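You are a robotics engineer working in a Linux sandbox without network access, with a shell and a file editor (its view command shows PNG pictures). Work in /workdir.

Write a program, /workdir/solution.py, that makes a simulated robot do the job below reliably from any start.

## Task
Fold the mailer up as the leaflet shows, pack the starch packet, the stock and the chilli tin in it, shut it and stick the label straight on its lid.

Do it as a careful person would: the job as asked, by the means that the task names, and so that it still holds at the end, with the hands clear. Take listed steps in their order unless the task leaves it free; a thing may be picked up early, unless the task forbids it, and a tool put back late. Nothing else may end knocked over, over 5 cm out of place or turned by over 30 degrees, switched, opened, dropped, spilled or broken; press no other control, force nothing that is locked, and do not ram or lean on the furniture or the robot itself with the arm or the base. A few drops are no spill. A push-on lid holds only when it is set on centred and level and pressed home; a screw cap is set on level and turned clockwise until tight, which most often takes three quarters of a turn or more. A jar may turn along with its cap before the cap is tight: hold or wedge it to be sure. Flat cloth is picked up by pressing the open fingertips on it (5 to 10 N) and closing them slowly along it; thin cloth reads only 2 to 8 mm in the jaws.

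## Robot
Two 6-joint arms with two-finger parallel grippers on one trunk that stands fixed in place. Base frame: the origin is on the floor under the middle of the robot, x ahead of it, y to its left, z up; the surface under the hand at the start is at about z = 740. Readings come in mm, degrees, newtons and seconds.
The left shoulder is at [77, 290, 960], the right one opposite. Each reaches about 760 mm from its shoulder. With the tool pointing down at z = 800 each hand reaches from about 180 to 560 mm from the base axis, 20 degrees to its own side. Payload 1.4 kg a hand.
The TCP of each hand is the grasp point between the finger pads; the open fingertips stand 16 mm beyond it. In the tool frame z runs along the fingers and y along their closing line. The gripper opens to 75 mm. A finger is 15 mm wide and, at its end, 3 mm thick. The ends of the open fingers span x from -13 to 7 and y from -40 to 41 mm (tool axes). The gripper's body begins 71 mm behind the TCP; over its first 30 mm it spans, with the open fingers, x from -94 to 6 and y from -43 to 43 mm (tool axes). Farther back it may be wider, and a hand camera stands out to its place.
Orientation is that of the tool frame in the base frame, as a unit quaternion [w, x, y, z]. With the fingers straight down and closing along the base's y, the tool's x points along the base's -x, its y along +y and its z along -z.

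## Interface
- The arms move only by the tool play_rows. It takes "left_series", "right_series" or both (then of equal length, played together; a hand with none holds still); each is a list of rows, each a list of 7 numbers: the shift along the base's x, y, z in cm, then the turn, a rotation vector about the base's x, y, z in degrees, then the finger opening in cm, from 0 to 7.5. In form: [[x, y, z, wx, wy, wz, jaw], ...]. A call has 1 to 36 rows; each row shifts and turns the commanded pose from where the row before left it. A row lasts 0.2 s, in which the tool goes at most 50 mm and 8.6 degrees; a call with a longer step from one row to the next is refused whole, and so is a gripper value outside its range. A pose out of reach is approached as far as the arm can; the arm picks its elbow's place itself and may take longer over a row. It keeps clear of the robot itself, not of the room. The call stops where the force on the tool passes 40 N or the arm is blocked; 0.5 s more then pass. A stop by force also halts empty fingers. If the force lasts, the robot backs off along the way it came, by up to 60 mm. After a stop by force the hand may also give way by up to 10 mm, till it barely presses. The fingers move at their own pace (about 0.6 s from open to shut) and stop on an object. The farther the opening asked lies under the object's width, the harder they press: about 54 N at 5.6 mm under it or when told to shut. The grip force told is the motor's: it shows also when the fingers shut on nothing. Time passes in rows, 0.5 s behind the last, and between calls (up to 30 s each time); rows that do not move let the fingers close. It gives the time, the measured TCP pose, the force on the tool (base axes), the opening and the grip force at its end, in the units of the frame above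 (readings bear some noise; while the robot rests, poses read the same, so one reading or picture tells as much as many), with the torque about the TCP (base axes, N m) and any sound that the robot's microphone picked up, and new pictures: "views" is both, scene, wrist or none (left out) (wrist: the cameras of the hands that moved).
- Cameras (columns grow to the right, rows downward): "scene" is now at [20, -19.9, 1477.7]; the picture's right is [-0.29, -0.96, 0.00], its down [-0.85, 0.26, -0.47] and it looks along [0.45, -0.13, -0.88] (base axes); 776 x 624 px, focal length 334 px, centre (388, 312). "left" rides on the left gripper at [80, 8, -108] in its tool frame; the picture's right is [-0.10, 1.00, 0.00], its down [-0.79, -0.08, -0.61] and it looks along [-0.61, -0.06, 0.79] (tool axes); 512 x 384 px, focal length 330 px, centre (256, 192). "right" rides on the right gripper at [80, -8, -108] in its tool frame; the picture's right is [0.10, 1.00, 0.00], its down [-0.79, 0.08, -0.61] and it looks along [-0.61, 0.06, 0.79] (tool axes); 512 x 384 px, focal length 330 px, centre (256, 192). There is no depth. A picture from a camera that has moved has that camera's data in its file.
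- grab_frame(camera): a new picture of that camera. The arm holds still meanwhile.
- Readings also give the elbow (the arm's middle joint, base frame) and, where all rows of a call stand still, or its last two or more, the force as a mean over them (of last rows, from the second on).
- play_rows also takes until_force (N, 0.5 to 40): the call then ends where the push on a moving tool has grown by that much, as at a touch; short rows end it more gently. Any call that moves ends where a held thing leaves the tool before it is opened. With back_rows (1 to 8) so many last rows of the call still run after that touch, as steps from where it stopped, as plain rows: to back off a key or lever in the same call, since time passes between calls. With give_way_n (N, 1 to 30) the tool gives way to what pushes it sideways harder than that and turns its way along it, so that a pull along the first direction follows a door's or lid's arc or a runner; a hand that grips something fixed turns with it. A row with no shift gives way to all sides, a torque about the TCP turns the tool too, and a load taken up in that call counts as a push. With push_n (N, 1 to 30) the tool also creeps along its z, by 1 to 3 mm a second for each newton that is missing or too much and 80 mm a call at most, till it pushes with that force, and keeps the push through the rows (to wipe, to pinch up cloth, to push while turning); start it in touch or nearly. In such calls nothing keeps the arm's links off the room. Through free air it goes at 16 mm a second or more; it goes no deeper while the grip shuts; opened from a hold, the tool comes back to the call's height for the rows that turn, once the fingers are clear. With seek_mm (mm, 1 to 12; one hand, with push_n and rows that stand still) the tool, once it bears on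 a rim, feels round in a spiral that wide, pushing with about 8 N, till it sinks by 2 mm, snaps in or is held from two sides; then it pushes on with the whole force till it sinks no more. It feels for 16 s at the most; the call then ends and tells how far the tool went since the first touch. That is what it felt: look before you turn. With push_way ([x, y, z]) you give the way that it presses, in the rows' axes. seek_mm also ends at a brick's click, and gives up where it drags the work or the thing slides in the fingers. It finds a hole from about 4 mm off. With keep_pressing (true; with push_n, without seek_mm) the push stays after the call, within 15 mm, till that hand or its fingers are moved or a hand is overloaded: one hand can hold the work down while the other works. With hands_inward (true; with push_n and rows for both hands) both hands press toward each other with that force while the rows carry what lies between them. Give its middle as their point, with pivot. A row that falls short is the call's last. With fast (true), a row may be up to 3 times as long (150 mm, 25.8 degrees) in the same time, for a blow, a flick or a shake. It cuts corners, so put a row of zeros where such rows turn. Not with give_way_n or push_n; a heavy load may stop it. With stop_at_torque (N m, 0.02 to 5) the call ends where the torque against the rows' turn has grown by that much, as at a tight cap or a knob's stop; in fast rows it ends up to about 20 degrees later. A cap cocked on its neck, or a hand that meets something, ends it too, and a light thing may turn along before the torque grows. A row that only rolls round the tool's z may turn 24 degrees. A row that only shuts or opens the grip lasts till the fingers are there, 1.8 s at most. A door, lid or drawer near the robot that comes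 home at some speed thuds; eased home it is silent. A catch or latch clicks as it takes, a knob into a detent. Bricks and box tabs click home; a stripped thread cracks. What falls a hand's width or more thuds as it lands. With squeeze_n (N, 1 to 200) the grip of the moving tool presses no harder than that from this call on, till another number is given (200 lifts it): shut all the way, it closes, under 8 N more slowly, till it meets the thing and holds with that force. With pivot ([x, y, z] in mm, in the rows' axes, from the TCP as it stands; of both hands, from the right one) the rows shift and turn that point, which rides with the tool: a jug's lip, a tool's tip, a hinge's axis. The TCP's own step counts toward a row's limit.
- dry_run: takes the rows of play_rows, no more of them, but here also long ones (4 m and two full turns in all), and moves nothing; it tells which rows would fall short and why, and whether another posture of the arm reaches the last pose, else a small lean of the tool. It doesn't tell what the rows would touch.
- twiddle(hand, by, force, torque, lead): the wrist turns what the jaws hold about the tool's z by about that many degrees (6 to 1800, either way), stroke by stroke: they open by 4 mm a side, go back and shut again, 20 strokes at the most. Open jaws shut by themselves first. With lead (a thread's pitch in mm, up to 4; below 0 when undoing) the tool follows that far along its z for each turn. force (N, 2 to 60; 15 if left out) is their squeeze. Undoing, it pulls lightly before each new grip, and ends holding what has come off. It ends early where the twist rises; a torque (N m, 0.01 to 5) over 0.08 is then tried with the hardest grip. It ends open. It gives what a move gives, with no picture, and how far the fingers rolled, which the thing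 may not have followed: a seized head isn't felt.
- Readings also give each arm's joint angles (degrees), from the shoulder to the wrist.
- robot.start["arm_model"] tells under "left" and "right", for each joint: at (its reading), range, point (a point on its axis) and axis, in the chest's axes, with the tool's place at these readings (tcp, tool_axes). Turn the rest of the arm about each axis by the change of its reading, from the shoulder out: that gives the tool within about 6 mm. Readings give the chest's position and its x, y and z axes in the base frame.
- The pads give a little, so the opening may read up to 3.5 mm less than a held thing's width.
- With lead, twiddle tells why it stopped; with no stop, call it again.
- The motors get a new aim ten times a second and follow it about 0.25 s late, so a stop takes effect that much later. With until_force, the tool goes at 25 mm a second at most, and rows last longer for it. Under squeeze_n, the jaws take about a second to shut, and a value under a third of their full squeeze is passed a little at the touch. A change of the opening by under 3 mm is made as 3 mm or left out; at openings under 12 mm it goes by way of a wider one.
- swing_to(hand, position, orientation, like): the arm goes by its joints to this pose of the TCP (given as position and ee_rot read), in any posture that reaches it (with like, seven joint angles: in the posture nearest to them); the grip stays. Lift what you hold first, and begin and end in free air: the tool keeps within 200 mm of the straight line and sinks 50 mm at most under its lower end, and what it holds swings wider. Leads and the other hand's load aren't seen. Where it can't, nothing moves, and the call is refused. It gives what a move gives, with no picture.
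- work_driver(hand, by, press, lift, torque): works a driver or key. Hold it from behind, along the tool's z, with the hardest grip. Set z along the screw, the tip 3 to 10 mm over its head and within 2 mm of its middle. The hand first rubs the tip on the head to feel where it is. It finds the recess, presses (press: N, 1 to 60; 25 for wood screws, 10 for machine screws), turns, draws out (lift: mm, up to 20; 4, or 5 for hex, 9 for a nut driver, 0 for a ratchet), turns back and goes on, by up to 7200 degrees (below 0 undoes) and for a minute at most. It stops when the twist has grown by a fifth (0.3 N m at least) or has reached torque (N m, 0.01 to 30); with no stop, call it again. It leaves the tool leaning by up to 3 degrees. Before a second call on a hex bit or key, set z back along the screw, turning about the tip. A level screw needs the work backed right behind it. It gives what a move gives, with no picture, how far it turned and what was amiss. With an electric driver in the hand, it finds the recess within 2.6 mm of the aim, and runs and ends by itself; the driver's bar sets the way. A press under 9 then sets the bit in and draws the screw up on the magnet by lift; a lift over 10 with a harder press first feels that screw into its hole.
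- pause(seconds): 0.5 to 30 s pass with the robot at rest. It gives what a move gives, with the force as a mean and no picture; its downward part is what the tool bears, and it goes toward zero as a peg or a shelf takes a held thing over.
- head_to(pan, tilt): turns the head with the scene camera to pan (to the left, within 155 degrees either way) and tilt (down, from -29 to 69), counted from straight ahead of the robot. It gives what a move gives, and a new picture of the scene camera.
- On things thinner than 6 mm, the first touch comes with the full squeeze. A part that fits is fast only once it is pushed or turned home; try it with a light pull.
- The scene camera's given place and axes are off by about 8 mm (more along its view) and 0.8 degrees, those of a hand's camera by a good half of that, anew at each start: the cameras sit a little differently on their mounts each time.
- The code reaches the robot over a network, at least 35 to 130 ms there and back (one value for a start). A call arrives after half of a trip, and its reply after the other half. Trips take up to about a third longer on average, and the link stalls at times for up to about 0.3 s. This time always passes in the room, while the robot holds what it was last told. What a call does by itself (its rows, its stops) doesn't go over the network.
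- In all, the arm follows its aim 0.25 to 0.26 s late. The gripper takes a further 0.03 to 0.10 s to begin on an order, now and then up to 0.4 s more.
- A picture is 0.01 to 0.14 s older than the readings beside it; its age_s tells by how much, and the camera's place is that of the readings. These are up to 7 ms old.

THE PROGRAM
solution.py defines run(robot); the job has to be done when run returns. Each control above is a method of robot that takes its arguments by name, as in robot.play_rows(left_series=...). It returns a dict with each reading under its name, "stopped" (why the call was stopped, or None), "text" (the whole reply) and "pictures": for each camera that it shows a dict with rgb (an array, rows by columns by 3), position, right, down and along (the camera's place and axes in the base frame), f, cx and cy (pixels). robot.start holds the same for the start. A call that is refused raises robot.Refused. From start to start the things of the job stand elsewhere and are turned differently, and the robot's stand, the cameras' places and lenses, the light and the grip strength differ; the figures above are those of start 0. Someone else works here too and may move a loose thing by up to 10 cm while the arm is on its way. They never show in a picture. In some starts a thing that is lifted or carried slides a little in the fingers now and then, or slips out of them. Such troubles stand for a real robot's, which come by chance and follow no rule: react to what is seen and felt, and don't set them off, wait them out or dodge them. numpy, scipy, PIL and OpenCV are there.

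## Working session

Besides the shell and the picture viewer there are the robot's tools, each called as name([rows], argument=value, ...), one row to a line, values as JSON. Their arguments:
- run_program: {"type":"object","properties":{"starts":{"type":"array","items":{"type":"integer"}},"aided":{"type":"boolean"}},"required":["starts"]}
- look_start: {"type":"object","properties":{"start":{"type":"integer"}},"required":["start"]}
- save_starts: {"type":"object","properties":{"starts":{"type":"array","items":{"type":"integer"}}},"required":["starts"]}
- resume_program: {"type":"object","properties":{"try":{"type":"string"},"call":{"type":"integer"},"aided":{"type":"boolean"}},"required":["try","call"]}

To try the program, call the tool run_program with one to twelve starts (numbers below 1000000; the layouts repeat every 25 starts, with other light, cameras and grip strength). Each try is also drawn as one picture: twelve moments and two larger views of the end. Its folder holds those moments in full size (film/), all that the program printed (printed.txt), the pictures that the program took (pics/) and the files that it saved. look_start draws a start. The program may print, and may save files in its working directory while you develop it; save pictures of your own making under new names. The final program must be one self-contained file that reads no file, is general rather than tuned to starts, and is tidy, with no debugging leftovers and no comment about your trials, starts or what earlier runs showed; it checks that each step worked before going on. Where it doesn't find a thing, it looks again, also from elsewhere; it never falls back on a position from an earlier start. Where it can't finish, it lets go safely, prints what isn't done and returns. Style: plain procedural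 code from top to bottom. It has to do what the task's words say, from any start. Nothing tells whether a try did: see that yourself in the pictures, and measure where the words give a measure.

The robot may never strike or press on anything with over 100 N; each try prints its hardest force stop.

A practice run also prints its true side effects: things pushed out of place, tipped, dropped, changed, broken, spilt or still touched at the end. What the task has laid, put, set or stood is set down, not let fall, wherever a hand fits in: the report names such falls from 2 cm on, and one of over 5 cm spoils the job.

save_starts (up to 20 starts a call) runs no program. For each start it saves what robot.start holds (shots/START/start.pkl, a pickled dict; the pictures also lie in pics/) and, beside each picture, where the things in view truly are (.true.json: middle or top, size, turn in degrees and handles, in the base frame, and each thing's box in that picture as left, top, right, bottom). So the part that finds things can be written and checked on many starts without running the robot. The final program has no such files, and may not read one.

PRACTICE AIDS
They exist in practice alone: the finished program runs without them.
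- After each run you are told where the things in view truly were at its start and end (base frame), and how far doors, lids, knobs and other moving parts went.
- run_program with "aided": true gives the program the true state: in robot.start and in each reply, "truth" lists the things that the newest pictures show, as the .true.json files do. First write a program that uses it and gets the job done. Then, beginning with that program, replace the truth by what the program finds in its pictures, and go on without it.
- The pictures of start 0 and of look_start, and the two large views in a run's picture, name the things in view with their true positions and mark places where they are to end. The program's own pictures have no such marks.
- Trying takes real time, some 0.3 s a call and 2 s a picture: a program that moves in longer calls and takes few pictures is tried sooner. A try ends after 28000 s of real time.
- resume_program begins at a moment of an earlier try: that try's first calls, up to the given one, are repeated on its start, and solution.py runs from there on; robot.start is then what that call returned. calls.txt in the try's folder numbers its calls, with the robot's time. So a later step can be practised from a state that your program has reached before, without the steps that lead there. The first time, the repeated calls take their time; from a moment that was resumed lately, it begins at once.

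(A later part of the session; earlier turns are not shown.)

```bash
cd /workdir; N=40 W=190 src/o.sh 083 105 "left side wall" | sed -E 's/ (sta|sto|chi)\[[^]]*\]//g' | head -70; cat src/o.sh
```

```text
=== fold the left side wall: call 196 t=520.6
#197 hold_by_side_panel/hold_down:729 L[-27 182 24]e[1 -2 -1]F[-1 1 2]w47 M[2 -2 0]
#198 hold_by_side_panel/hold_down:730 L[-30 184 4]e[-2 0 1]F[-1 1 2]w47 M[2 -2 0]
#199 hold_down/hold:724 L[-32 186 -2]e[-4 3 -5]F[1 -1 22]w47 M[2 -2 0]
#200 release/let_go:755 R[-34 -182 84]e[-1 -1 2]F[0 0 -2]w47 M[2 -2 0]
#201 crease_left_side/release:774 R[-34 -182 156]e[-2 0 2]F[0 0 -2]w47 M[2 -2 0]
#202 crease_left_side/hold_wall:1050 R[-70 -68 109]e[-4 1 -1]F[1 0 1]w44 M[2 -2 0]
#203 crease_left_side/hold_wall:1051 R[-64 -69 42]e[3 0 0]F[-2 0 1]w2.1 M[2 -2 0] FW=86
#204 hold_wall/hold:724 R[-65 -68 42]e[2 0 0]F[-1 3 13]w2.1 M[2 -2 0]
#205 release/let_go:755 L[-34 184 83]e[1 1 1]F[1 1 -2]w47 M[2 -2 0]
#206 crease_left_side/release:774 L[-34 184 153]e[2 1 -1]F[1 -1 -2]w47 M[2 -2 0]
#207 crease_left_side/lift_side_panel:1079 L[-27 202 153]e[2 0 0]F[1 0 0]w47 R[-63 -80 59]e[2 -2 1]F[2 3 5]w2.1 M[-1 -19 1]t30 LO=-12 LT=-5 LI=-4 RO=30
#208 crease_left_side/lift_side_panel:1080 L[26 318 119]e[2 -1 -3]F[1 0 2]w65 M[-1 -19 1]t31 LT=-2
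#209 crease_left_side/lift_side_panel:1082 L[18 236 121]e[-5 1 0]F[0 1 0]w65 M[-1 -19 1]t31 LO=-2
#210 crease_left_side/lift_side_panel:1084 L[16 191 74]e[-1 2 4]F[-1 1 2]w65 R[-64 -68 41]e[1 -1 -1]F[-2 -2 17]w2.1 M[1 -4 0] LO=58 LT=6 LI=5 RO=14
#211 fold_side_wall/crease_left_side:1095 L[11 135 79]e[-7 -4 3]F[-2 2 2]w65 M[1 -4 0] LFE=89 LO=87
#212 fold_side_wall/crease_left_side:1096 L[16 292 170]e[-1 1 2]F[0 1 -3]w50 M[1 -4 0] LT=1 LI=1
#213 crease_left_side/look:642 L[-56 219 183]e[-3 1 3]F[-4 2 -1]w50 M[1 -4 0]
   see q=0.70 at [ 399. -110.    1.] err[-0.5 -0.1  1. ] RO-12 1.3s
#214 fold_side_wall/hold_back_wall:1013 L[-52 218 181]e[0 -1 1]F[-3 1 0]w50 M[0 0 -1]
#215 hold_back_wall/pinch:747 L[64 115 84]e[-2 4 -4]F[-2 1 0]w36 M[0 0 -1] LO=40
#216 hold_back_wall/pinch:748 L[78 110 48]e[0 -2 3]F[1 0 2]w2.1 M[0 0 -1]
#217 release/let_go:755 R[-67 -68 123]e[4 -2 1]F[0 0 -1]w36 M[0 -1 -1]
#218 hold_back_wall/release:774 R[-67 -68 156]e[4 -3 2]F[1 -1 -2]w36 M[0 -1 -1]
#219 hold_back_wall/tilt_back_wall:892 L[60 110 51]e[-2 -2 2]F[4 -4 3]w2.1 M[1 -1 -1] BW=52
#220 hold_back_wall/pinch:747 R[65 -110 95]e[4 -2 2]F[0 0 1]w36 M[1 -1 -1]
#221 hold_back_wall/pinch:748 R[65 -110 49]e[0 -2 0]F[-1 0 1]w2.1 M[1 -1 -1]
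#222 hold_back_wall/carry:794 L[63 110 51]e[1 1 3]F[0 1 2]w2.1 R[63 -111 49]e[-2 0 0]F[-4 -1 1]w2.1 M[18 -4 1]
#223 hold_back_wall/let_go:755 L[20 105 118]e[4 -4 4]F[2 -1 -2]w36 M[1 2 -1]
#224 fold_side_wall/hold_back_wall:1020 L[-53 209 182]e[1 -4 2]F[0 0 0]w51 M[1 2 -1]
#225 hold_back_wall/tilt_back_wall:892 L[-56 209 182]e[1 -4 2]F[0 -1 -1]w51 R[31 -110 38]e[-3 0 0]F[1 0 7]w2.1 M[1 1 -2]t1 BW=92
#226 hold_back_wall/hold:724 R[29 -110 34]e[-6 -1 -4]F[-2 0 19]w2.1 M[1 1 -2]
#227 hold_back_wall/look:642 L[-55 209 182]e[1 -4 2]F[0 0 -1]w51 M[1 1 -2]
   see q=0.72 at [ 416. -114.    2.] err[0.9 0.3 0.3] RO-11 0.6s
#228 fold_side_wall/ease_lid:1039 L[20 -3 238]e[1 2 0]F[-2 4 -1]w0.0 M[-1 0 0]
#229 fold_side_wall/ease_lid:1040 L[70 -5 237]e[1 -1 -1]F[4 -4 0]w0.0 M[-1 0 0] LID=-8
#230 fold_side_wall/ease_lid:1041 L[-19 146 239]e[1 -5 1]F[0 0 -3]w0.0 M[-1 0 0]
#231 ease_lid/look:642 L[-49 213 184]e[1 -2 4]F[-3 1 0]w50 M[-1 0 0]
   see q=0.72 at [ 416. -113.    2.] err[0.3 1.2 0.3] RO-12 0.5s
#232 fold_side_wall/roll_side_wall:1111 L[18 289 96]e[-1 0 -3]F[0 0 2]w40 M[0 -1 0]
#!/bin/bash
# o.sh RUN [start] [from-step pattern] : summary or detail
cd /workdir/runs; r=${1:-$(ls | tail -1 | cut -c1-3)}
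if [ -z "$2" ]; then for d in ${r}_*; do echo "## $d $(grep RESULT $d/dbg.txt | cut -c1-170)"; grep -E "${G:-TROUBLE|BAD|>>|Error}" $d/dbg.txt | grep -v 'heard' | cut -c1-${W:-150} | head -${N:-6}; done
else sed -n "/=== .*${3}/,\$p" ${r}_start$2/dbg.txt | cut -c1-${W:-200} | head -${N:-70}; fi
```

```bash
cd /workdir; for k in 105 113 121; do echo "#### $k"; sed -n '/=== fold the left side wall/,$p' runs/083_start$k/dbg.txt | sed -E 's/ (sta|sto|chi)\[[^]]*\]//g' | sed -n '/roll_side_wall/,$p' | cut -c1-200 | head -24; done
```

```text
#### 105
#232 fold_side_wall/roll_side_wall:1111 L[18 289 96]e[-1 0 -3]F[0 0 2]w40 M[0 -1 0]
#233 fold_side_wall/roll_side_wall:1112 L[21 185 74]e[3 2 2]F[1 1 -3]w64 M[1 -1 0] LO=63
#234 fold_side_wall/roll_side_wall:1113 L[22 131 72]e[3 4 -2]F[-2 4 2]w64 M[1 -1 0] LO=85 LT=14 LI=12 LW=-3
#235 fold_side_wall/roll_side_wall:1115 L[23 119 73]e[4 6 3]F[-2 4 7]w61 M[1 -1 0] LO=90 LT=66 LI=19
#236 fold_side_wall/roll_side_wall:1117 L[21 100 27]e[2 7 0]F[-1 1 2]w49 M[1 -1 0] LT=71 LI=79
#237 fold_side_wall/latch_side_wall:1128 L[25 94 19]e[0 -2 6]F[-2 0 4]w49 M[1 -1 0]
#238 fold_side_wall/latch_side_wall:1129 L[25 105 12]e[1 0 -1]F[-2 -3 21]w32 M[1 -1 0] LT=95 LI=67
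#239 fold_side_wall/latch_side_wall:1130 L[21 113 12]e[-1 1 -1]F[-5 0 27]w8.5 M[2 -1 -1] LO=90 LT=69 LI=112
#240 fold_side_wall/latch_side_wall:1133 L[21 113 11]e[-1 1 -2]F[-4 -3 27]w9 M[2 -1 -1] LI=111
#241 fold_side_wall/latch_side_wall:1133 L[20 113 11]e[-2 1 -2]F[-3 -1 28]w9 M[2 -1 -1] LT=70 LI=110
#242 fold_side_wall/latch_side_wall:1133 L[20 113 11]e[-2 1 -2]F[-4 -1 27]w9 M[2 -1 -1] LT=70 LI=110
#243 fold_side_wall/latch_side_wall:1134 L[25 109 22]e[4 -3 6]F[-2 0 0]w15 M[2 -1 -1] LT=69 LI=110
#244 fold_side_wall/latch_side_wall:1128 L[24 99 20]e[2 2 7]F[-1 2 4]w50 M[2 -1 -1]
#245 fold_side_wall/latch_side_wall:1129 L[24 112 15]e[2 7 2]F[-1 -2 23]w32 M[2 -1 -1] LI=109
#246 fold_side_wall/latch_side_wall:1130 L[22 113 11]e[0 1 -2]F[-1 -4 28]w8.5 M[2 -1 -1] LI=111
#247 fold_side_wall/latch_side_wall:1133 L[21 113 10]e[-1 2 -3]F[-1 -2 28]w9 M[2 -1 -1]
#248 fold_side_wall/latch_side_wall:1133 L[21 113 10]e[-1 2 -3]F[-3 -2 28]w9 M[2 -1 -1] LT=70 LI=110
#249 fold_side_wall/latch_side_wall:1133 L[21 113 10]e[-1 2 -3]F[-3 -4 27]w9 M[2 -1 -1]
#250 fold_side_wall/latch_side_wall:1134 L[25 110 22]e[3 -2 6]F[-1 0 0]w15 M[2 -1 -1] LT=69 LI=109
#251 fold_side_wall/latch_side_wall:1128 L[23 99 19]e[1 2 6]F[-2 1 6]w50 M[2 -1 -1]
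#252 fold_side_wall/latch_side_wall:1129 L[22 110 14]e[0 5 1]F[-4 0 24]w32 M[2 -1 -1] LT=70 LI=109
#253 fold_side_wall/latch_side_wall:1130 L[19 113 10]e[-3 1 -3]F[0 -4 27]w8.5 M[2 -1 -1] LT=68 LI=112
#254 fold_side_wall/latch_side_wall:1133 L[18 113 9]e[-3 1 -4]F[-1 -4 27]w8.7 M[2 -1 -1] LT=68 LI=112
#255 fold_side_wall/latch_side_wall:1133 L[18 113 9]e[-3 2 -4]F[-2 -4 27]w9 M[2 -1 -1] LT=69 LI=111
#### 113
#148 fold_side_wall/roll_side_wall:1111 L[14 286 96]e[-2 -1 -4]F[-2 -2 2]w40 M[2 1 0]
#149 fold_side_wall/roll_side_wall:1112 L[19 182 75]e[1 0 3]F[2 2 -2]w64 M[2 1 0] LO=66
#150 fold_side_wall/roll_side_wall:1113 L[18 126 76]e[0 1 2]F[0 4 3]w64 M[2 1 0] LO=86 LT=21 LI=15 LW=-4
#151 fold_side_wall/roll_side_wall:1115 L[19 118 76]e[2 7 6]F[-4 4 7]w61 R[26 -111 35]e[-2 -3 -3]F[0 1 16]w2.0 M[2 0 0] LO=90 LT=24 LI=65
#152 fold_side_wall/roll_side_wall:1117 L[19 95 30]e[2 3 3]F[-1 0 4]w49 M[2 0 0] LBE=97 LI=118
#153 fold_side_wall/latch_side_wall:1128 L[27 92 23]e[3 -4 10]F[-2 1 6]w49 M[2 0 0] LI=121
#154 fold_side_wall/latch_side_wall:1129 L[26 101 20]e[3 -2 7]F[-2 -2 22]w32 M[2 1 0] LBE=91 LO=90 LT=36 LI=122
#155 fold_side_wall/latch_side_wall:1130 L[25 112 15]e[1 2 2]F[-6 1 26]w8.0 M[2 0 0] LO=90 LT=58
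#156 fold_side_wall/latch_side_wall:1133 L[25 112 15]e[1 2 2]F[-6 -1 26]w8.8 M[2 0 0] LT=60 LI=120
#157 fold_side_wall/latch_side_wall:1133 L[25 112 15]e[1 2 2]F[-5 -1 26]w8.8 M[2 0 0] LT=61 LI=119
#158 fold_side_wall/latch_side_wall:1133 L[25 112 15]e[1 2 2]F[-5 -1 27]w8.8 M[2 0 0] LT=61 LI=119
#159 fold_side_wall/latch_side_wall:1134 L[28 108 21]e[5 -1 5]F[1 -2 -1]w15 M[2 1 0] LO=90 LT=69 LI=106
#160 fold_side_wall/latch_side_wall:1128 L[30 91 22]e[6 -4 9]F[0 1 4]w51 M[2 1 0] LO=88 LT=49 LI=97
#161 fold_side_wall/latch_side_wall:1129 L[29 101 18]e[6 -2 5]F[-2 -3 22]w32 M[2 1 0] LO=89 LT=71 LI=89
#162 fold_side_wall/latch_side_wall:1130 L[22 113 13]e[-1 2 0]F[-6 2 28]w8.2 M[2 0 0] LO=90 LT=62 LI=118
#163 fold_side_wall/latch_side_wall:1133 L[22 113 13]e[-1 2 0]F[-6 0 27]w8.8 M[2 0 0] LT=62 LI=118
#164 fold_side_wall/latch_side_wall:1133 L[22 113 13]e[-1 2 0]F[-7 0 29]w9 M[2 0 0] LT=66 LI=114
#165 fold_side_wall/latch_side_wall:1133 L[22 113 13]e[-1 2 0]F[-6 2 27]w9 M[2 0 0] LT=67 LI=113
#166 fold_side_wall/latch_side_wall:1134 L[28 109 21]e[4 -1 5]F[0 -1 -2]w15 M[2 0 0] LO=90 LT=71 LI=103
#167 fold_side_wall/latch_side_wall:1128 L[29 92 22]e[5 -3 9]F[-4 3 4]w50 M[2 0 0] LO=88 LT=52 LI=96
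#168 fold_side_wall/latch_side_wall:1129 L[28 102 17]e[4 0 4]F[-2 -3 21]w30 M[2 1 0] LO=89 LT=77 LI=85
#169 fold_side_wall/latch_side_wall:1130 L[22 113 11]e[-2 3 -2]F[-4 1 27]w8.4 M[2 1 0] LO=90 LT=65 LI=115
#170 fold_side_wall/latch_side_wall:1133 L[22 112 12]e[-1 3 -1]F[-4 -1 28]w8.8 M[2 1 0] LT=66 LI=114
#171 fold_side_wall/latch_side_wall:1133 L[21 113 11]e[-2 3 -2]F[-5 -1 27]w9 M[3 1 0] LT=67 LI=113
#### 121
#141 fold_side_wall/roll_side_wall:1111 L[20 290 97]e[0 2 -3]F[0 0 2]w40 M[-2 -1 0]
#142 fold_side_wall/roll_side_wall:1112 L[20 180 74]e[-1 -3 2]F[1 3 -2]w64 M[-2 -1 0] LO=65
#143 fold_side_wall/roll_side_wall:1113 L[21 128 75]e[-1 2 1]F[0 5 3]w64 M[-2 -1 0] LO=86 LT=21 LI=14 LW=-3
#144 fold_side_wall/roll_side_wall:1115 L[21 121 76]e[2 8 6]F[-1 4 9]w60 M[-1 -1 -1] LBE=94 LO=90 LT=38 LI=52
#145 fold_side_wall/roll_side_wall:1117 L[19 96 28]e[-1 3 0]F[-2 2 4]w52 M[-1 -1 -1] LBE=100 LT=42 LI=104
#146 fold_side_wall/latch_side_wall:1128 L[25 95 22]e[0 -2 9]F[-4 0 10]w49 M[-1 -1 -1] LI=105
#147 fold_side_wall/latch_side_wall:1129 L[24 102 19]e[-1 -3 6]F[-4 0 27]w33 M[-1 -1 -1] LBE=93 LT=55 LI=103
#148 fold_side_wall/latch_side_wall:1130 L[27 103 26]e[7 -9 13]F[1 -1 1]w30 R[34 -111 43]e[6 -3 5]F[0 -1 1]w2.0 M[4 -2 -1]t2 LI=106
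   STOPPED stopped in row 2 (left hand): the held thing left the tool; the commanded pose is now the measured one
#149 fold_side_wall/latch_side_wall:1130 L[20 114 12]e[-4 2 -1]F[-4 0 34]w8.2 R[32 -111 36]e[0 -3 -2]F[-1 -3 15]w2.0 M[0 -2 -1] LBE=90 LT=57 LI=122
#150 fold_side_wall/latch_side_wall:1133 L[20 114 12]e[-4 2 -1]F[-6 0 33]w8.8 M[0 -2 -1] LT=59 LI=121
#151 fold_side_wall/latch_side_wall:1133 L[20 114 12]e[-3 2 -1]F[-4 -1 34]w8.8 M[0 -2 -1] LT=60 LI=119
#152 fold_side_wall/latch_side_wall:1133 L[20 114 12]e[-3 2 -1]F[-5 0 33]w8.8 M[0 -2 -1] LT=61 LI=119
#153 fold_side_wall/latch_side_wall:1134 L[28 110 22]e[5 -2 6]F[-2 0 4]w15 M[0 -2 -1] LO=90 LT=71 LI=104
#154 fold_side_wall/latch_side_wall:1128 L[23 97 21]e[0 0 8]F[-6 2 13]w50 M[1 -2 -1] LO=89 LT=55 LI=95
#155 fold_side_wall/latch_side_wall:1129 L[20 106 13]e[-3 0 0]F[-5 -2 30]w37 M[1 -2 -1] LO=89 LT=73 LI=87
#156 fold_side_wall/latch_side_wall:1130 L[17 114 11]e[-6 2 -2]F[-7 2 37]w8.5 M[1 -2 -1] LO=90 LT=68 LI=112
#157 fold_side_wall/latch_side_wall:1133 L[18 114 11]e[-5 1 -2]F[-7 1 35]w8.8 M[1 -2 -1]
#158 fold_side_wall/latch_side_wall:1133 L[18 114 11]e[-5 1 -2]F[-8 2 35]w9 M[1 -2 -1] LT=69 LI=111
#159 fold_side_wall/latch_side_wall:1133 L[18 114 11]e[-5 1 -2]F[-8 2 36]w9 M[1 -2 -1]
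#160 fold_side_wall/latch_side_wall:1134 L[25 110 22]e[2 -2 6]F[-3 0 5]w15 M[1 -2 -1] LI=108
#161 fold_side_wall/latch_side_wall:1128 L[21 96 21]e[-2 -2 8]F[-5 2 11]w50 M[1 -2 -1] LO=88 LT=56 LI=92
#162 fold_side_wall/latch_side_wall:1129 L[17 105 12]e[-6 -1 -1]F[-6 1 33]w35 M[1 -2 -1] LO=89 LT=70 LI=89
#163 fold_side_wall/latch_side_wall:1130 L[15 114 11]e[-7 2 -2]F[-8 2 35]w8.5 M[2 -2 -1] LO=90 LT=68 LI=112
```

```bash
cd /workdir; for k in 100 102 109 112 114 116 119 124; do echo "#### $k"; sed -n '/=== fold the left side wall/,$p' runs/083_start$k/dbg.txt | sed -E 's/ (sta|sto|chi)\[[^]]*\]//g' | sed -n '/roll_side_wall/,$p' | cut -c1-170 | head -6; done
```

```text
#### 100
#147 fold_side_wall/roll_side_wall:1111 L[18 290 99]e[0 0 0]F[0 -1 2]w40 M[-2 -2 -1]
#148 fold_side_wall/roll_side_wall:1112 L[21 184 74]e[1 -1 1]F[-1 1 -1]w64 M[-2 -2 -1] LO=64
#149 fold_side_wall/roll_side_wall:1113 L[22 131 73]e[2 2 -1]F[-2 6 3]w64 M[-2 -2 -1] LO=85 LT=18 LI=14 LW=-4
#150 fold_side_wall/roll_side_wall:1115 L[23 122 71]e[3 8 1]F[-3 5 9]w61 M[-2 -2 -1] LO=90 LT=42 LI=54
#151 fold_side_wall/roll_side_wall:1117 L[23 98 28]e[2 4 1]F[0 -1 2]w49 M[-2 -2 -1] LT=47 LI=98
#152 fold_side_wall/latch_side_wall:1128 L[26 94 21]e[-1 -4 8]F[-1 2 6]w49 M[-2 -2 -1] LI=99
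#### 102
#146 fold_side_wall/roll_side_wall:1111 L[20 287 100]e[0 -1 1]F[0 0 2]w40 M[-2 -1 0]
#147 fold_side_wall/roll_side_wall:1112 L[20 183 73]e[-1 0 1]F[0 1 -2]w64 M[-2 -1 0] LO=64
#148 fold_side_wall/roll_side_wall:1113 L[22 130 74]e[1 4 0]F[-1 6 4]w64 M[-2 -1 0] LO=85 LT=17 LI=14 LW=-3
#149 fold_side_wall/roll_side_wall:1115 L[23 121 75]e[2 9 5]F[-3 5 9]w61 M[-2 -1 0] LO=90 LT=44 LI=47
#150 fold_side_wall/roll_side_wall:1117 L[20 99 27]e[-1 7 -1]F[0 -1 2]w49 M[-2 -1 0] LT=64 LI=85
#151 fold_side_wall/latch_side_wall:1128 L[27 93 22]e[0 -3 9]F[-2 0 6]w50 M[-2 -1 0] LT=63 LI=84
#### 109
#134 fold_side_wall/roll_side_wall:1111 L[17 287 98]e[-2 -1 -1]F[-1 0 2]w40 M[-3 0 -1]
#135 fold_side_wall/roll_side_wall:1112 L[21 182 73]e[1 -1 1]F[3 1 -1]w64 M[-3 0 -1] LO=64
#136 fold_side_wall/roll_side_wall:1113 L[23 129 73]e[1 3 -1]F[3 6 1]w64 M[-3 0 -1] LO=85 LT=16 LI=14 LW=-3
#137 fold_side_wall/roll_side_wall:1115 L[24 120 73]e[3 9 3]F[-2 3 8]w61 M[-3 0 -1] LO=90 LT=41 LI=50
#138 fold_side_wall/roll_side_wall:1117 L[22 98 26]e[0 6 -1]F[-1 0 4]w52 M[-3 0 -1] LT=55 LI=91
#139 fold_side_wall/latch_side_wall:1128 L[31 93 22]e[3 -3 9]F[-2 1 7]w49 M[-3 0 -1] LI=92
#### 112
#162 fold_side_wall/roll_side_wall:1111 L[26 285 98]e[-1 0 -1]F[-1 -2 1]w40 M[-5 2 1]
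#163 fold_side_wall/roll_side_wall:1112 L[27 181 72]e[1 1 0]F[2 2 -2]w64 M[-5 2 1] LO=64
#164 fold_side_wall/roll_side_wall:1113 L[28 126 74]e[2 3 0]F[0 5 4]w64 M[-5 2 1] LO=86 LT=21 LI=14 LW=-3
#165 fold_side_wall/roll_side_wall:1115 L[28 119 73]e[4 9 3]F[-2 4 4]w61 R[32 -110 37]e[-2 0 -1]F[1 0 16]w2.0 M[-5 2 0] LO=90 LT=33 LI=64
#166 fold_side_wall/roll_side_wall:1117 L[24 96 26]e[0 7 -1]F[-1 0 4]w52 M[-5 2 0] LI=112
#167 fold_side_wall/latch_side_wall:1128 L[34 93 22]e[4 -1 9]F[-3 0 9]w49 M[-5 2 0] LI=113
#### 114
#148 fold_side_wall/roll_side_wall:1111 L[20 286 99]e[0 -1 0]F[-1 -1 0]w40 M[0 0 0]
#149 fold_side_wall/roll_side_wall:1112 L[20 184 72]e[0 2 -1]F[2 2 -2]w64 M[0 0 0] LO=62
#150 fold_side_wall/roll_side_wall:1113 L[21 128 75]e[0 2 1]F[0 5 3]w64 M[0 0 0] LO=85 LT=17 LI=14 LW=-3
#151 fold_side_wall/roll_side_wall:1115 L[22 118 73]e[2 7 3]F[-2 3 8]w61 M[0 0 0] LO=90 LT=42 LI=53
#152 fold_side_wall/roll_side_wall:1117 L[20 96 27]e[0 5 0]F[0 0 2]w49 M[0 0 0] LT=54 LI=93
#153 fold_side_wall/latch_side_wall:1128 L[28 93 21]e[2 -2 8]F[-2 0 8]w49 M[0 0 0] LT=53 LI=95
#### 116
#141 fold_side_wall/roll_side_wall:1111 L[19 285 96]e[-2 -3 -4]F[0 0 3]w40 M[-1 -1 0]
#142 fold_side_wall/roll_side_wall:1112 L[21 184 74]e[0 2 1]F[2 1 -3]w64 M[-1 -1 0] LO=63
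#143 fold_side_wall/roll_side_wall:1113 L[24 131 75]e[3 5 1]F[0 6 2]w64 M[-1 -1 0] LO=85 LT=15 LI=14 LW=-3
#144 fold_side_wall/roll_side_wall:1115 L[25 121 75]e[4 10 5]F[-3 6 9]w61 M[-1 -1 0] LO=90 LT=42 LI=49
#145 fold_side_wall/roll_side_wall:1117 L[22 99 28]e[1 7 1]F[0 -1 4]w49 M[-1 -1 0] LT=53 LI=95
#146 fold_side_wall/latch_side_wall:1128 L[29 94 24]e[2 -2 11]F[-2 1 6]w49 M[-1 -1 0] LT=51
#### 119
#153 fold_side_wall/roll_side_wall:1111 L[20 289 100]e[1 -2 0]F[0 -1 1]w40 M[-2 -3 -1]
#154 fold_side_wall/roll_side_wall:1112 L[20 185 74]e[0 -1 2]F[1 1 -2]w64 M[-2 -3 -1] LO=64
#155 fold_side_wall/roll_side_wall:1113 L[18 133 72]e[-2 4 -2]F[-1 6 2]w64 M[-1 -3 -1] LO=85 LT=14 LI=12 LW=-3
#156 fold_side_wall/roll_side_wall:1115 L[20 123 73]e[0 7 4]F[-4 4 7]w61 M[-1 -4 -1] LO=90 LT=66 LI=23
#157 fold_side_wall/roll_side_wall:1117 L[22 102 27]e[2 6 0]F[0 -1 3]w49 M[-1 -4 -1] LI=84
#158 fold_side_wall/latch_side_wall:1128 L[30 96 22]e[3 -3 9]F[-2 1 6]w49 M[-1 -4 -1] LT=66 LI=84
#### 124
#146 fold_side_wall/roll_side_wall:1111 L[16 289 100]e[-1 -1 1]F[-1 0 2]w40 M[-1 -2 -1]
#147 fold_side_wall/roll_side_wall:1112 L[17 186 72]e[-1 1 0]F[3 2 -3]w64 M[-1 -2 -1] LO=62
#148 fold_side_wall/roll_side_wall:1113 L[21 133 74]e[2 5 0]F[0 6 2]w64 M[-1 -2 -1] LO=85 LT=14 LI=12 LW=-3
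#149 fold_side_wall/roll_side_wall:1115 L[23 123 77]e[3 9 7]F[-2 4 9]w61 M[-1 -2 -1] LO=90 LT=46 LI=39
#150 fold_side_wall/roll_side_wall:1117 L[20 101 26]e[0 7 -1]F[0 -1 1]w49 M[-1 -2 -1] LT=64 LI=85
#151 fold_side_wall/latch_side_wall:1128 L[29 96 23]e[3 -2 10]F[-4 2 9]w49 M[-1 -2 -1] LI=84
```

```bash
cd /workdir; for k in 100 102 109 112 114 116 119 124; do echo "#### $k"; sed -n '/=== fold the left side wall/,/=== fold the right side/p' runs/083_start$k/dbg.txt | sed -E 's/ (sta|sto|chi)\[[^]]*\]//g' | sed -n '/latch_side_wall:1129/,/let_go/p' | sed 's/fold_side_wall\/latch_side_wall//' | cut -c1-150 | head -12; done
```

```text
#### 100
#153 :1129 L[26 106 14]e[-1 0 1]F[-3 -4 23]w30 M[-2 -2 -1] LO=89 LT=94 LI=68
#154 :1130 L[22 118 9]e[-4 5 -4]F[-3 0 29]w8.5 M[-2 -2 -1] LO=90 LT=70 LI=110
#155 :1133 L[23 118 9]e[-4 5 -4]F[-4 0 29]w9 M[-2 -2 -1] LT=79 LI=102
#156 :1133 L[23 117 9]e[-3 5 -4]F[-4 0 28]w9 M[-2 -2 -1] LT=81 LI=99
   >> heard click, click
#157 :1134 L[29 111 18]e[3 -2 2]F[-2 1 1]w15 M[-2 -2 -1] LO=90 LT=91 LI=89
#158 latch_side_wall/let_go:755 L[-18 111 69]e[1 -1 -1]F[1 -3 -1]w40 M[-2 -2 -1]
#### 102
#152 :1129 L[27 103 16]e[0 -1 3]F[-3 -3 23]w32 M[-2 -1 0] LO=90 LT=96 LI=64
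#153 :1130 L[22 116 11]e[-5 3 -2]F[-5 -2 30]w8.3 M[-2 -3 0] LO=90 LT=69 LI=111
#154 :1133 L[22 116 11]e[-5 3 -2]F[-5 -2 29]w9 M[-2 -3 0] LT=70 LI=110
#155 :1133 L[23 116 11]e[-4 3 -2]F[-6 -2 28]w9 M[-2 -3 0] LT=80 LI=100
   >> heard click, click
#156 :1134 L[29 111 20]e[2 -2 4]F[2 -3 -2]w15 M[-2 -3 0] LO=90 LT=91 LI=89
#157 latch_side_wall/let_go:755 L[-16 113 71]e[2 1 1]F[3 -2 -2]w40 M[-2 -3 0]
#### 109
#140 :1129 L[30 102 16]e[2 -1 3]F[-3 -2 23]w32 M[-3 0 -1] LO=89 LT=93 LI=67
#141 :1130 L[24 115 11]e[-4 3 -2]F[-5 0 30]w8.4 M[-3 -2 -1] LO=90 LT=69 LI=111
#142 :1133 L[24 115 11]e[-3 3 -2]F[-5 -2 30]w9 M[-3 -2 -1] LT=76 LI=104
#143 :1133 L[25 115 11]e[-3 2 -2]F[-5 -1 30]w9 M[-3 -2 -1] LT=81 LI=100
   >> heard click, click
#144 :1134 L[30 111 19]e[3 -1 3]F[-1 -1 -2]w15 M[-3 -2 -1] LO=90 LT=90 LI=89
#145 latch_side_wall/let_go:755 L[-17 112 69]e[1 1 -1]F[3 -1 -2]w40 M[-2 -2 -1]
#### 112
#168 :1129 L[32 102 16]e[2 0 3]F[-2 -4 22]w32 M[-5 2 0] LO=89 LT=73 LI=87
#169 :1130 L[30 113 12]e[-1 4 -1]F[-2 -1 26]w8.5 M[-5 1 1] LO=90 LT=69 LI=112
#170 :1133 L[31 113 12]e[-1 4 -1]F[-3 -1 27]w8.8 M[-5 1 1]
#171 :1133 L[30 113 11]e[-1 4 -2]F[-4 -1 28]w9 M[-5 1 1] LT=69 LI=111
#172 :1133 L[30 113 11]e[-1 4 -2]F[-3 0 28]w9 M[-5 1 1]
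#173 :1134 L[37 108 21]e[5 0 5]F[1 1 -2]w16 M[-5 1 1] LO=90 LT=72 LI=102
#174 :1128 L[37 93 21]e[5 -1 8]F[-2 1 5]w50 M[-5 1 1] LT=60 LI=88
#175 :1129 L[32 105 13]e[2 3 0]F[-1 -2 22]w31 M[-5 1 0] LT=93 LI=71
#176 :1130 L[29 114 10]e[-4 4 -3]F[-3 -1 28]w8.5 M[-6 0 1] LO=90 LT=68 LI=112
#177 :1133 L[30 114 9]e[-3 4 -4]F[-3 -2 27]w8.8 M[-6 0 1] LT=72 LI=108
#178 :1133 L[30 114 9]e[-3 4 -4]F[-4 -2 27]w9 M[-6 0 1] LT=80 LI=100
   >> heard click, click
#### 114
#154 :1129 L[29 102 17]e[2 -2 4]F[-5 -2 25]w32 M[0 0 0] LO=89 LT=94 LI=68
#155 :1130 L[24 113 14]e[-2 2 1]F[-4 0 29]w8.5 M[1 -1 0] LO=90 LT=69 LI=111
#156 :1133 L[24 113 13]e[-2 2 0]F[-5 -2 30]w9 M[1 -1 0] LT=71 LI=109
#157 :1133 L[25 112 13]e[0 1 0]F[-4 -2 28]w9 M[1 -1 0] LT=81 LI=99
   >> heard click, click
#158 :1134 L[27 111 19]e[1 0 3]F[0 0 -2]w15 M[1 -1 0] LO=90 LT=90 LI=89
#159 latch_side_wall/let_go:755 L[-16 111 71]e[4 0 1]F[2 -1 -1]w40 M[1 -1 0]
#### 116
#147 :1129 L[29 104 18]e[2 0 5]F[-3 -3 22]w32 M[-1 -1 0] LO=89 LT=96 LI=65
#148 :1130 L[23 117 14]e[-1 5 1]F[-2 0 29]w8.4 M[0 -2 -1] LO=90 LT=69 LI=111
#149 :1133 L[23 117 14]e[-1 5 1]F[-4 -2 29]w9 M[0 -2 -1] LT=74 LI=106
#150 :1133 L[24 117 14]e[0 5 1]F[-4 0 27]w9 M[0 -2 -1] LT=84 LI=97
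   >> heard click, click
#151 :1134 L[28 112 21]e[4 0 5]F[0 0 1]w15 M[0 -2 -1] LO=90 LT=91 LI=89
#152 latch_side_wall/let_go:755 L[-20 113 73]e[1 2 3]F[3 -1 0]w40 M[0 -2 -1]
#### 119
#159 :1129 L[29 107 20]e[5 -2 7]F[-4 -1 24]w32 M[-1 -4 -2] LT=95 LI=66
#160 :1130 L[25 115 18]e[1 0 5]F[-10 1 29]w8.5 M[-1 -4 -2] LT=69 LI=111
#161 :1133 L[26 115 16]e[2 0 3]F[-6 0 28]w9 M[-1 -4 -2] LO=90 LT=86 LI=94
   >> heard click, click
#162 :1134 L[27 111 20]e[3 -4 4]F[-1 0 -1]w15 M[-1 -4 -2] LT=89 LI=90
#163 latch_side_wall/let_go:755 L[-19 115 72]e[3 1 2]F[3 -1 0]w40 M[0 -4 -2]
#### 124
#152 :1129 L[28 105 17]e[2 -1 4]F[-4 -2 23]w32 R[31 -110 31]e[-3 -3 -7]F[1 0 12]w2.2 M[-1 -2 -1] LO=90 LT=92 LI=71
#153 :1130 L[22 114 13]e[-3 1 0]F[-3 1 31]w8.3 M[-1 -2 -1] LO=90 LT=68 LI=112
#154 :1133 L[23 114 12]e[-3 2 -1]F[-3 -2 30]w9 M[-1 -2 -1] LT=78 LI=102
#155 :1133 L[23 114 12]e[-2 1 -1]F[-5 -2 29]w9 M[-1 -2 -1] LT=82 LI=98
   >> heard click, click
#156 :1134 L[30 110 21]e[4 -3 5]F[0 -1 0]w15 M[-1 -2 -1] LO=90 LT=90 LI=89
#157 latch_side_wall/let_go:755 L[-18 115 69]e[1 3 -1]F[2 -2 -1]w40 M[-1 -2 -1]
```

```bash
cd /workdir; cat src/off.py | head -60; sed -n 1,200p src/dev.py 2>/dev/null | head -150; ls src
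```

```text
"""offline helpers: exec the parts into this module"""
import os; os.environ['OMP_NUM_THREADS']='1'
import sys,glob,pickle,time
for f in sorted(glob.glob('/workdir/src/p[0-9]*.py')): exec(compile(open(f).read(),f,'exec'))
cv2.setNumThreads(1)
np.set_printoptions(precision=1,suppress=True,linewidth=200)
def load(run):
    d=sorted(glob.glob(f'/workdir/runs/{run}*'))[0]
    return pickle.load(open(d+'/log.pkl','rb'))['log']
def write(im,f='/workdir/pics/m.png'): cv2.imwrite(f,np.ascontiguousarray(im[...,::-1]) if im.ndim==3 else im)
def grid(ims,cols):
    h=max(i.shape[0] for i in ims); w=max(i.shape[1] for i in ims); G=np.zeros((h*((len(ims)+cols-1)//cols),w*cols,3),np.uint8)
    for k,i in enumerate(ims):
        if i.ndim==2: i=np.dstack([i]*3)
        G[h*(k//cols):h*(k//cols)+i.shape[0],w*(k%cols):w*(k%cols)+i.shape[1]]=i
    return G
def overlay(views,x,scale=2,text=''):
    ims=[]
    for v,e in zip(views,model_edges(views,x)):
        k=scale if v['camera'] else scale*1.2
        im=cv2.resize(v['rgb'],None,fx=k,fy=k,interpolation=cv2.INTER_CUBIC); im=(255*(im/255.)**.7).astype(np.uint8)
        sc=lookup(v['fine'],e['bins'],e['pixels'])
        for p,n,s in zip(e['pixels'],e['normals'],sc):
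            c=(0,255,0) if s>.05 else (90,90,255) if s==0 else (255,0,0); d=np.array([-n[1],n[0]])*1.2; q=(p+.5)*k-.5
            cv2.line(im,tuple(((q-d)*16).astype(int)),tuple(((q+d)*16).astype(int)),c,1,cv2.LINE_AA,4)
        if not v['camera'] and len(e['pixels']):
            c=np.clip(((e['pixels'].min(0)+e['pixels'].max(0))/2*k-[128*scale,96*scale]).astype(int),0,None); im=im[c[1]:c[1]+int(192*scale),c[0]:c[0]+int(256*scale)]
        else: im=im[::-1,::-1]
        im=np.ascontiguousarray(im); cv2.putText(im,text+NAME[v['camera']][0],(2,12),0,.45,(255,255,0),1); ims.append(im)
    return ims


# ======== dev harness
import os, sys, pickle, copy, glob, builtins, traceback, time
cv2.setNumThreads(1)
np.set_printoptions(precision=1, suppress=True, linewidth=220)
H=dict(n=0,log=[],truth={},seen=[],gauge=None,last={})
TN={'front':'front wall','back':'back wall','lid':'lid','tuck':'tuck flap','outer':'outer wall','top':'wall top','inner':'inner wall','wing':'lid wing'}
def tname(k): return 'mailer '+(TN[k] if isinstance(k,str) else NAME[k[1]]+' '+TN.get(k[0],k[0])) if k!='base' else None
def short(k): return {'front':'FW','back':'BW','lid':'LID','tuck':'TK'}[k] if isinstance(k,str) else NAME[k[1]][0].upper()+{'front ear':'FE','back ear':'BE','outer':'O','top':'T','inner':'I','wing':'W'}[k[0]]
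def dbg(*a):
    with open('dbg.txt','a') as f: builtins.print(*a,file=f)
def print(*a):
    if a and str(a[0]).startswith(('DONE','FAILED')): builtins.print(*a); return
    dbg('   TROUBLE',*a); H['troubles']=H.get('troubles',[])+[str(a[0])]
    if sum(t.split(':')[0]==str(a[0]).split(':')[0] for t in H['troubles'])>=CFG.get('tries',5)+2*('back ear' in str(a[0])): raise RuntimeError(a[0])
def snap(): return {k:(v if k=='room' else copy.deepcopy(v)) for k,v in S.items() if k not in('robot','reply')}
def to_gauge(p,yaw):
    t,e=H['gauge']; d=spin(2,e[2]-t[2])@[p[0]-t[0],p[1]-t[1],0]; return np.array([e[0]+d[0],e[1]+d[1],yaw+e[2]-t[2]])
def true_place():
    m=H['truth']['mailer']; return to_gauge(m['centre'],m['yaw']+90)
def true_angles(): return {k:H['truth'][tname(k)]['now'] for k in M['keys'][1:] if tname(k) in H['truth']}
def status():
    s=''
    if not S['mailer'][0]: return s
    o,A=frame_at(true_place()) if H['gauge'] is not None else mailer_frame()
    for side in HANDS:
        p,R=measured(side); n=NAME[side]; t=A.T@(p+R@TIP-o); e=A.T@tip_error(side)
        q=f"{n[0].upper()}{t.round().astype(int)}e{e.round().astype(int)}F{np.round(S['reply'][n+'_wrist_force']).astype(int)}w{opening(side):.{int(opening(side)<9)}f} "
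        if side not in H['last'] or np.abs(np.r_[t,opening(side)]-H['last'][side]).max()>2.5 or n+'_series' in H['args']: s+=q; H['last'][side]=np.r_[t,opening(side)]
    if H['gauge'] is not None:
        m=H['truth']['mailer']; s+=f"M{(true_place()-place_of(S['mailer'])).round().astype(int)}"+(f"t{m['tilt']} " if m['tilt'] else ' ')
        for k,v in true_angles().items():
            if abs(v-H['last'].get(k,0))>(0.4 if k[0] in('top','inner','outer') and v>50 else 2.5): s+=f"{short(k)}={v:.0f} "; H['last'][k]=v
        for n in ('starch packet','stock','chilli tin','label'):
            if n in H['seen']:
                t=H['truth'][n]; g=to_gauge(t['centre'],t['yaw']+90); c=np.r_[A.T@(np.r_[g[:2],t['centre'][2]]-o),g[2]-true_place()[2],t['tilt']]
                w=np.r_[t['centre'],t['yaw'],t['tilt']]
                if np.abs(w-H['last'].setdefault(n,w)).max()>2: s+=f"{n[:3]}{c.round().astype(int)} "; H['last'][n]=w
    return ' '.join(s.replace('[ ','[').split()).replace('[ ','[')
class Wrap:
    def __init__(s,r): s.r=r; s.start=r.start; s.Refused=r.Refused
    def __getattr__(s,n):
        f=getattr(s.r,n)
        def g(**k):
            fr=[x for x in traceback.extract_stack()[:-1] if x.name not in('move','<lambda>','run','g','attempt')]; where='/'.join(x.name for x in fr[-2:] if x.filename==fr[-1].filename)+f':{fr[-1].lineno}'
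            if n=='play_rows' and k.get('views')=='none' and any(w in where for w in CFG.get('pics',())): k['views']=CFG.get('pic_kind','wrist')
            r=f(**k); H['n']+=1; H['args']=k
            for t in r.get('truth',[]): H['truth'][t['name']]=t
            H['seen']=[t['name'] for t in r.get('truth',[])]
            H['log'].append({'n':H['n'],'r':dict(r),'call':n,'where':where,'aim':copy.deepcopy(S['aim'])}); S['reply']=r
            dbg(f"#{H['n']} {where} {status()}")
            if r.get('stopped'): dbg("   STOPPED",r['stopped'])
            for key in r:
                if key not in('stopped','text','time','truth','pictures') and not key.startswith(('left_','right_','chest','head','stop')) and 'joints allow' not in key: dbg("   >>",key,r[key])
            return r
        return g
marks=[]
def mark(name): marks.append(dict(step=name,time=S['reply']['time'],S=snap(),H=copy.deepcopy({k:H[k] for k in('n','truth','gauge')})))
real_move=move
def move(*a,**k):
    if not marks or marks[-1]['time']!=S['reply']['time']: mark(marks[-1]['step'] if marks else '')
    return real_move(*a,**k)
real_observe=observe
def observe(*a,**k):
    before=snap(); t0=time.process_time(); q=real_observe(*a,**k); e=H['log'][-1]; e['observe']=dict(S=before,a=a,k=k,x=S['mailer'].copy())
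    qq=supported_share([edge_view(v) for v in fresh_views()],np.r_[S['mailer'],np.zeros(6*len(fresh_views()))])
    if H['gauge'] is None: dbg(f'   see q={qq:.2f}',place_of(S['mailer'])); return q
    d=place_of(S['mailer'])-true_place(); T=true_angles(); bad={k:angle(k)-v for k,v in T.items() if abs(angle(k)-v)>5 and tname(k) in H['seen']}
    e['observe'].update(place=true_place(),angles={k:v for k,v in T.items() if tname(k) in H['seen']},tilt=H['truth']['mailer']['tilt'])
    wrong=(np.abs(d)>[6,6,2.5]).any() or any(abs(v)>12 for v in bad.values())
    dbg(f"   {'VISION BAD' if wrong else 'see'} q={qq:.2f} at {place_of(S['mailer']).round()} err{d} "+' '.join(f'{short(k)}{v:+.0f}' for k,v in bad.items())+f' {time.process_time()-t0:.1f}s')
    if wrong and CFG.get('override',True):
        S['mailer'][[0,1,5]]=true_place()
        for k in bad: S['mailer'][slot(k)]=T[k]
    return q
def run(robot):
    w=Wrap(robot); begin(w); first=0
    for t in robot.start.get('truth',[]): H['truth'][t['name']]=t
    if robot.start['time']>0:
        start=os.getcwd().split('_start')[-1]; found=None
        for f in sorted(glob.glob(f'/workdir/runs/*_start{start}/marks.pkl'),reverse=True):
            found=found or next((m for m in pickle.load(open(f,'rb'))[::-1] if abs(m['time']-robot.start['time'])<.06),None)
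        S.update(found['S']); H.update(found['H']); first=([n for n,*_ in STEPS]+['end']).index(CFG.get('first',found['step'])); w.start=robot.start
        for k,v in found['S'].items(): S[k]=v
    result='DONE'; name=''
    try:
        if 'pre' in CFG: name='pre'; dbg('=== pre'); exec(CFG['pre'],globals())
        for name,step,loose in STEPS[first:]:
            mark(name)
            if name==CFG.get('until'): break
            dbg(f"=== {name}: call {H['n']} t={S['reply']['time']}"); require(attempt(name,step,loose),'gave up')
            if name=='find the blank' and 'mailer' in H['truth']:
                m=H['truth']['mailer']; H['gauge']=np.array([*m['centre'][:2],m['yaw']+90]),place_of(S['mailer']); dbg('   gauge',H['gauge'][1]-H['gauge'][0],S['errors'][1],S['errors'][2])
        mark(name if name==CFG.get('until') else 'end')
    except Exception as e:
        result=f'FAILED {name}: {e!r}'; dbg(traceback.format_exc() if not isinstance(e,(Trouble,RuntimeError)) else '')
        try: w.play_rows(left_series=[[0]*6+[S['aim'][1][2]/10]],right_series=[[0]*6+[S['aim'][-1][2]/10]],views='both')
        except Exception: pass
    finally:
        dbg('RESULT',result); print(result)
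        pickle.dump({'log':H['log'],'gauge':H['gauge'],'S':snap()},open('log.pkl','wb')); pickle.dump(marks,open('marks.pkl','wb'))
build.py
dev.py
m.py
o.sh
off.py
p1.py
p2.py
p3.py
p4.py
p5.py
p6.py
p7.py
p8.py
p9.py
v.py
ve.py
```

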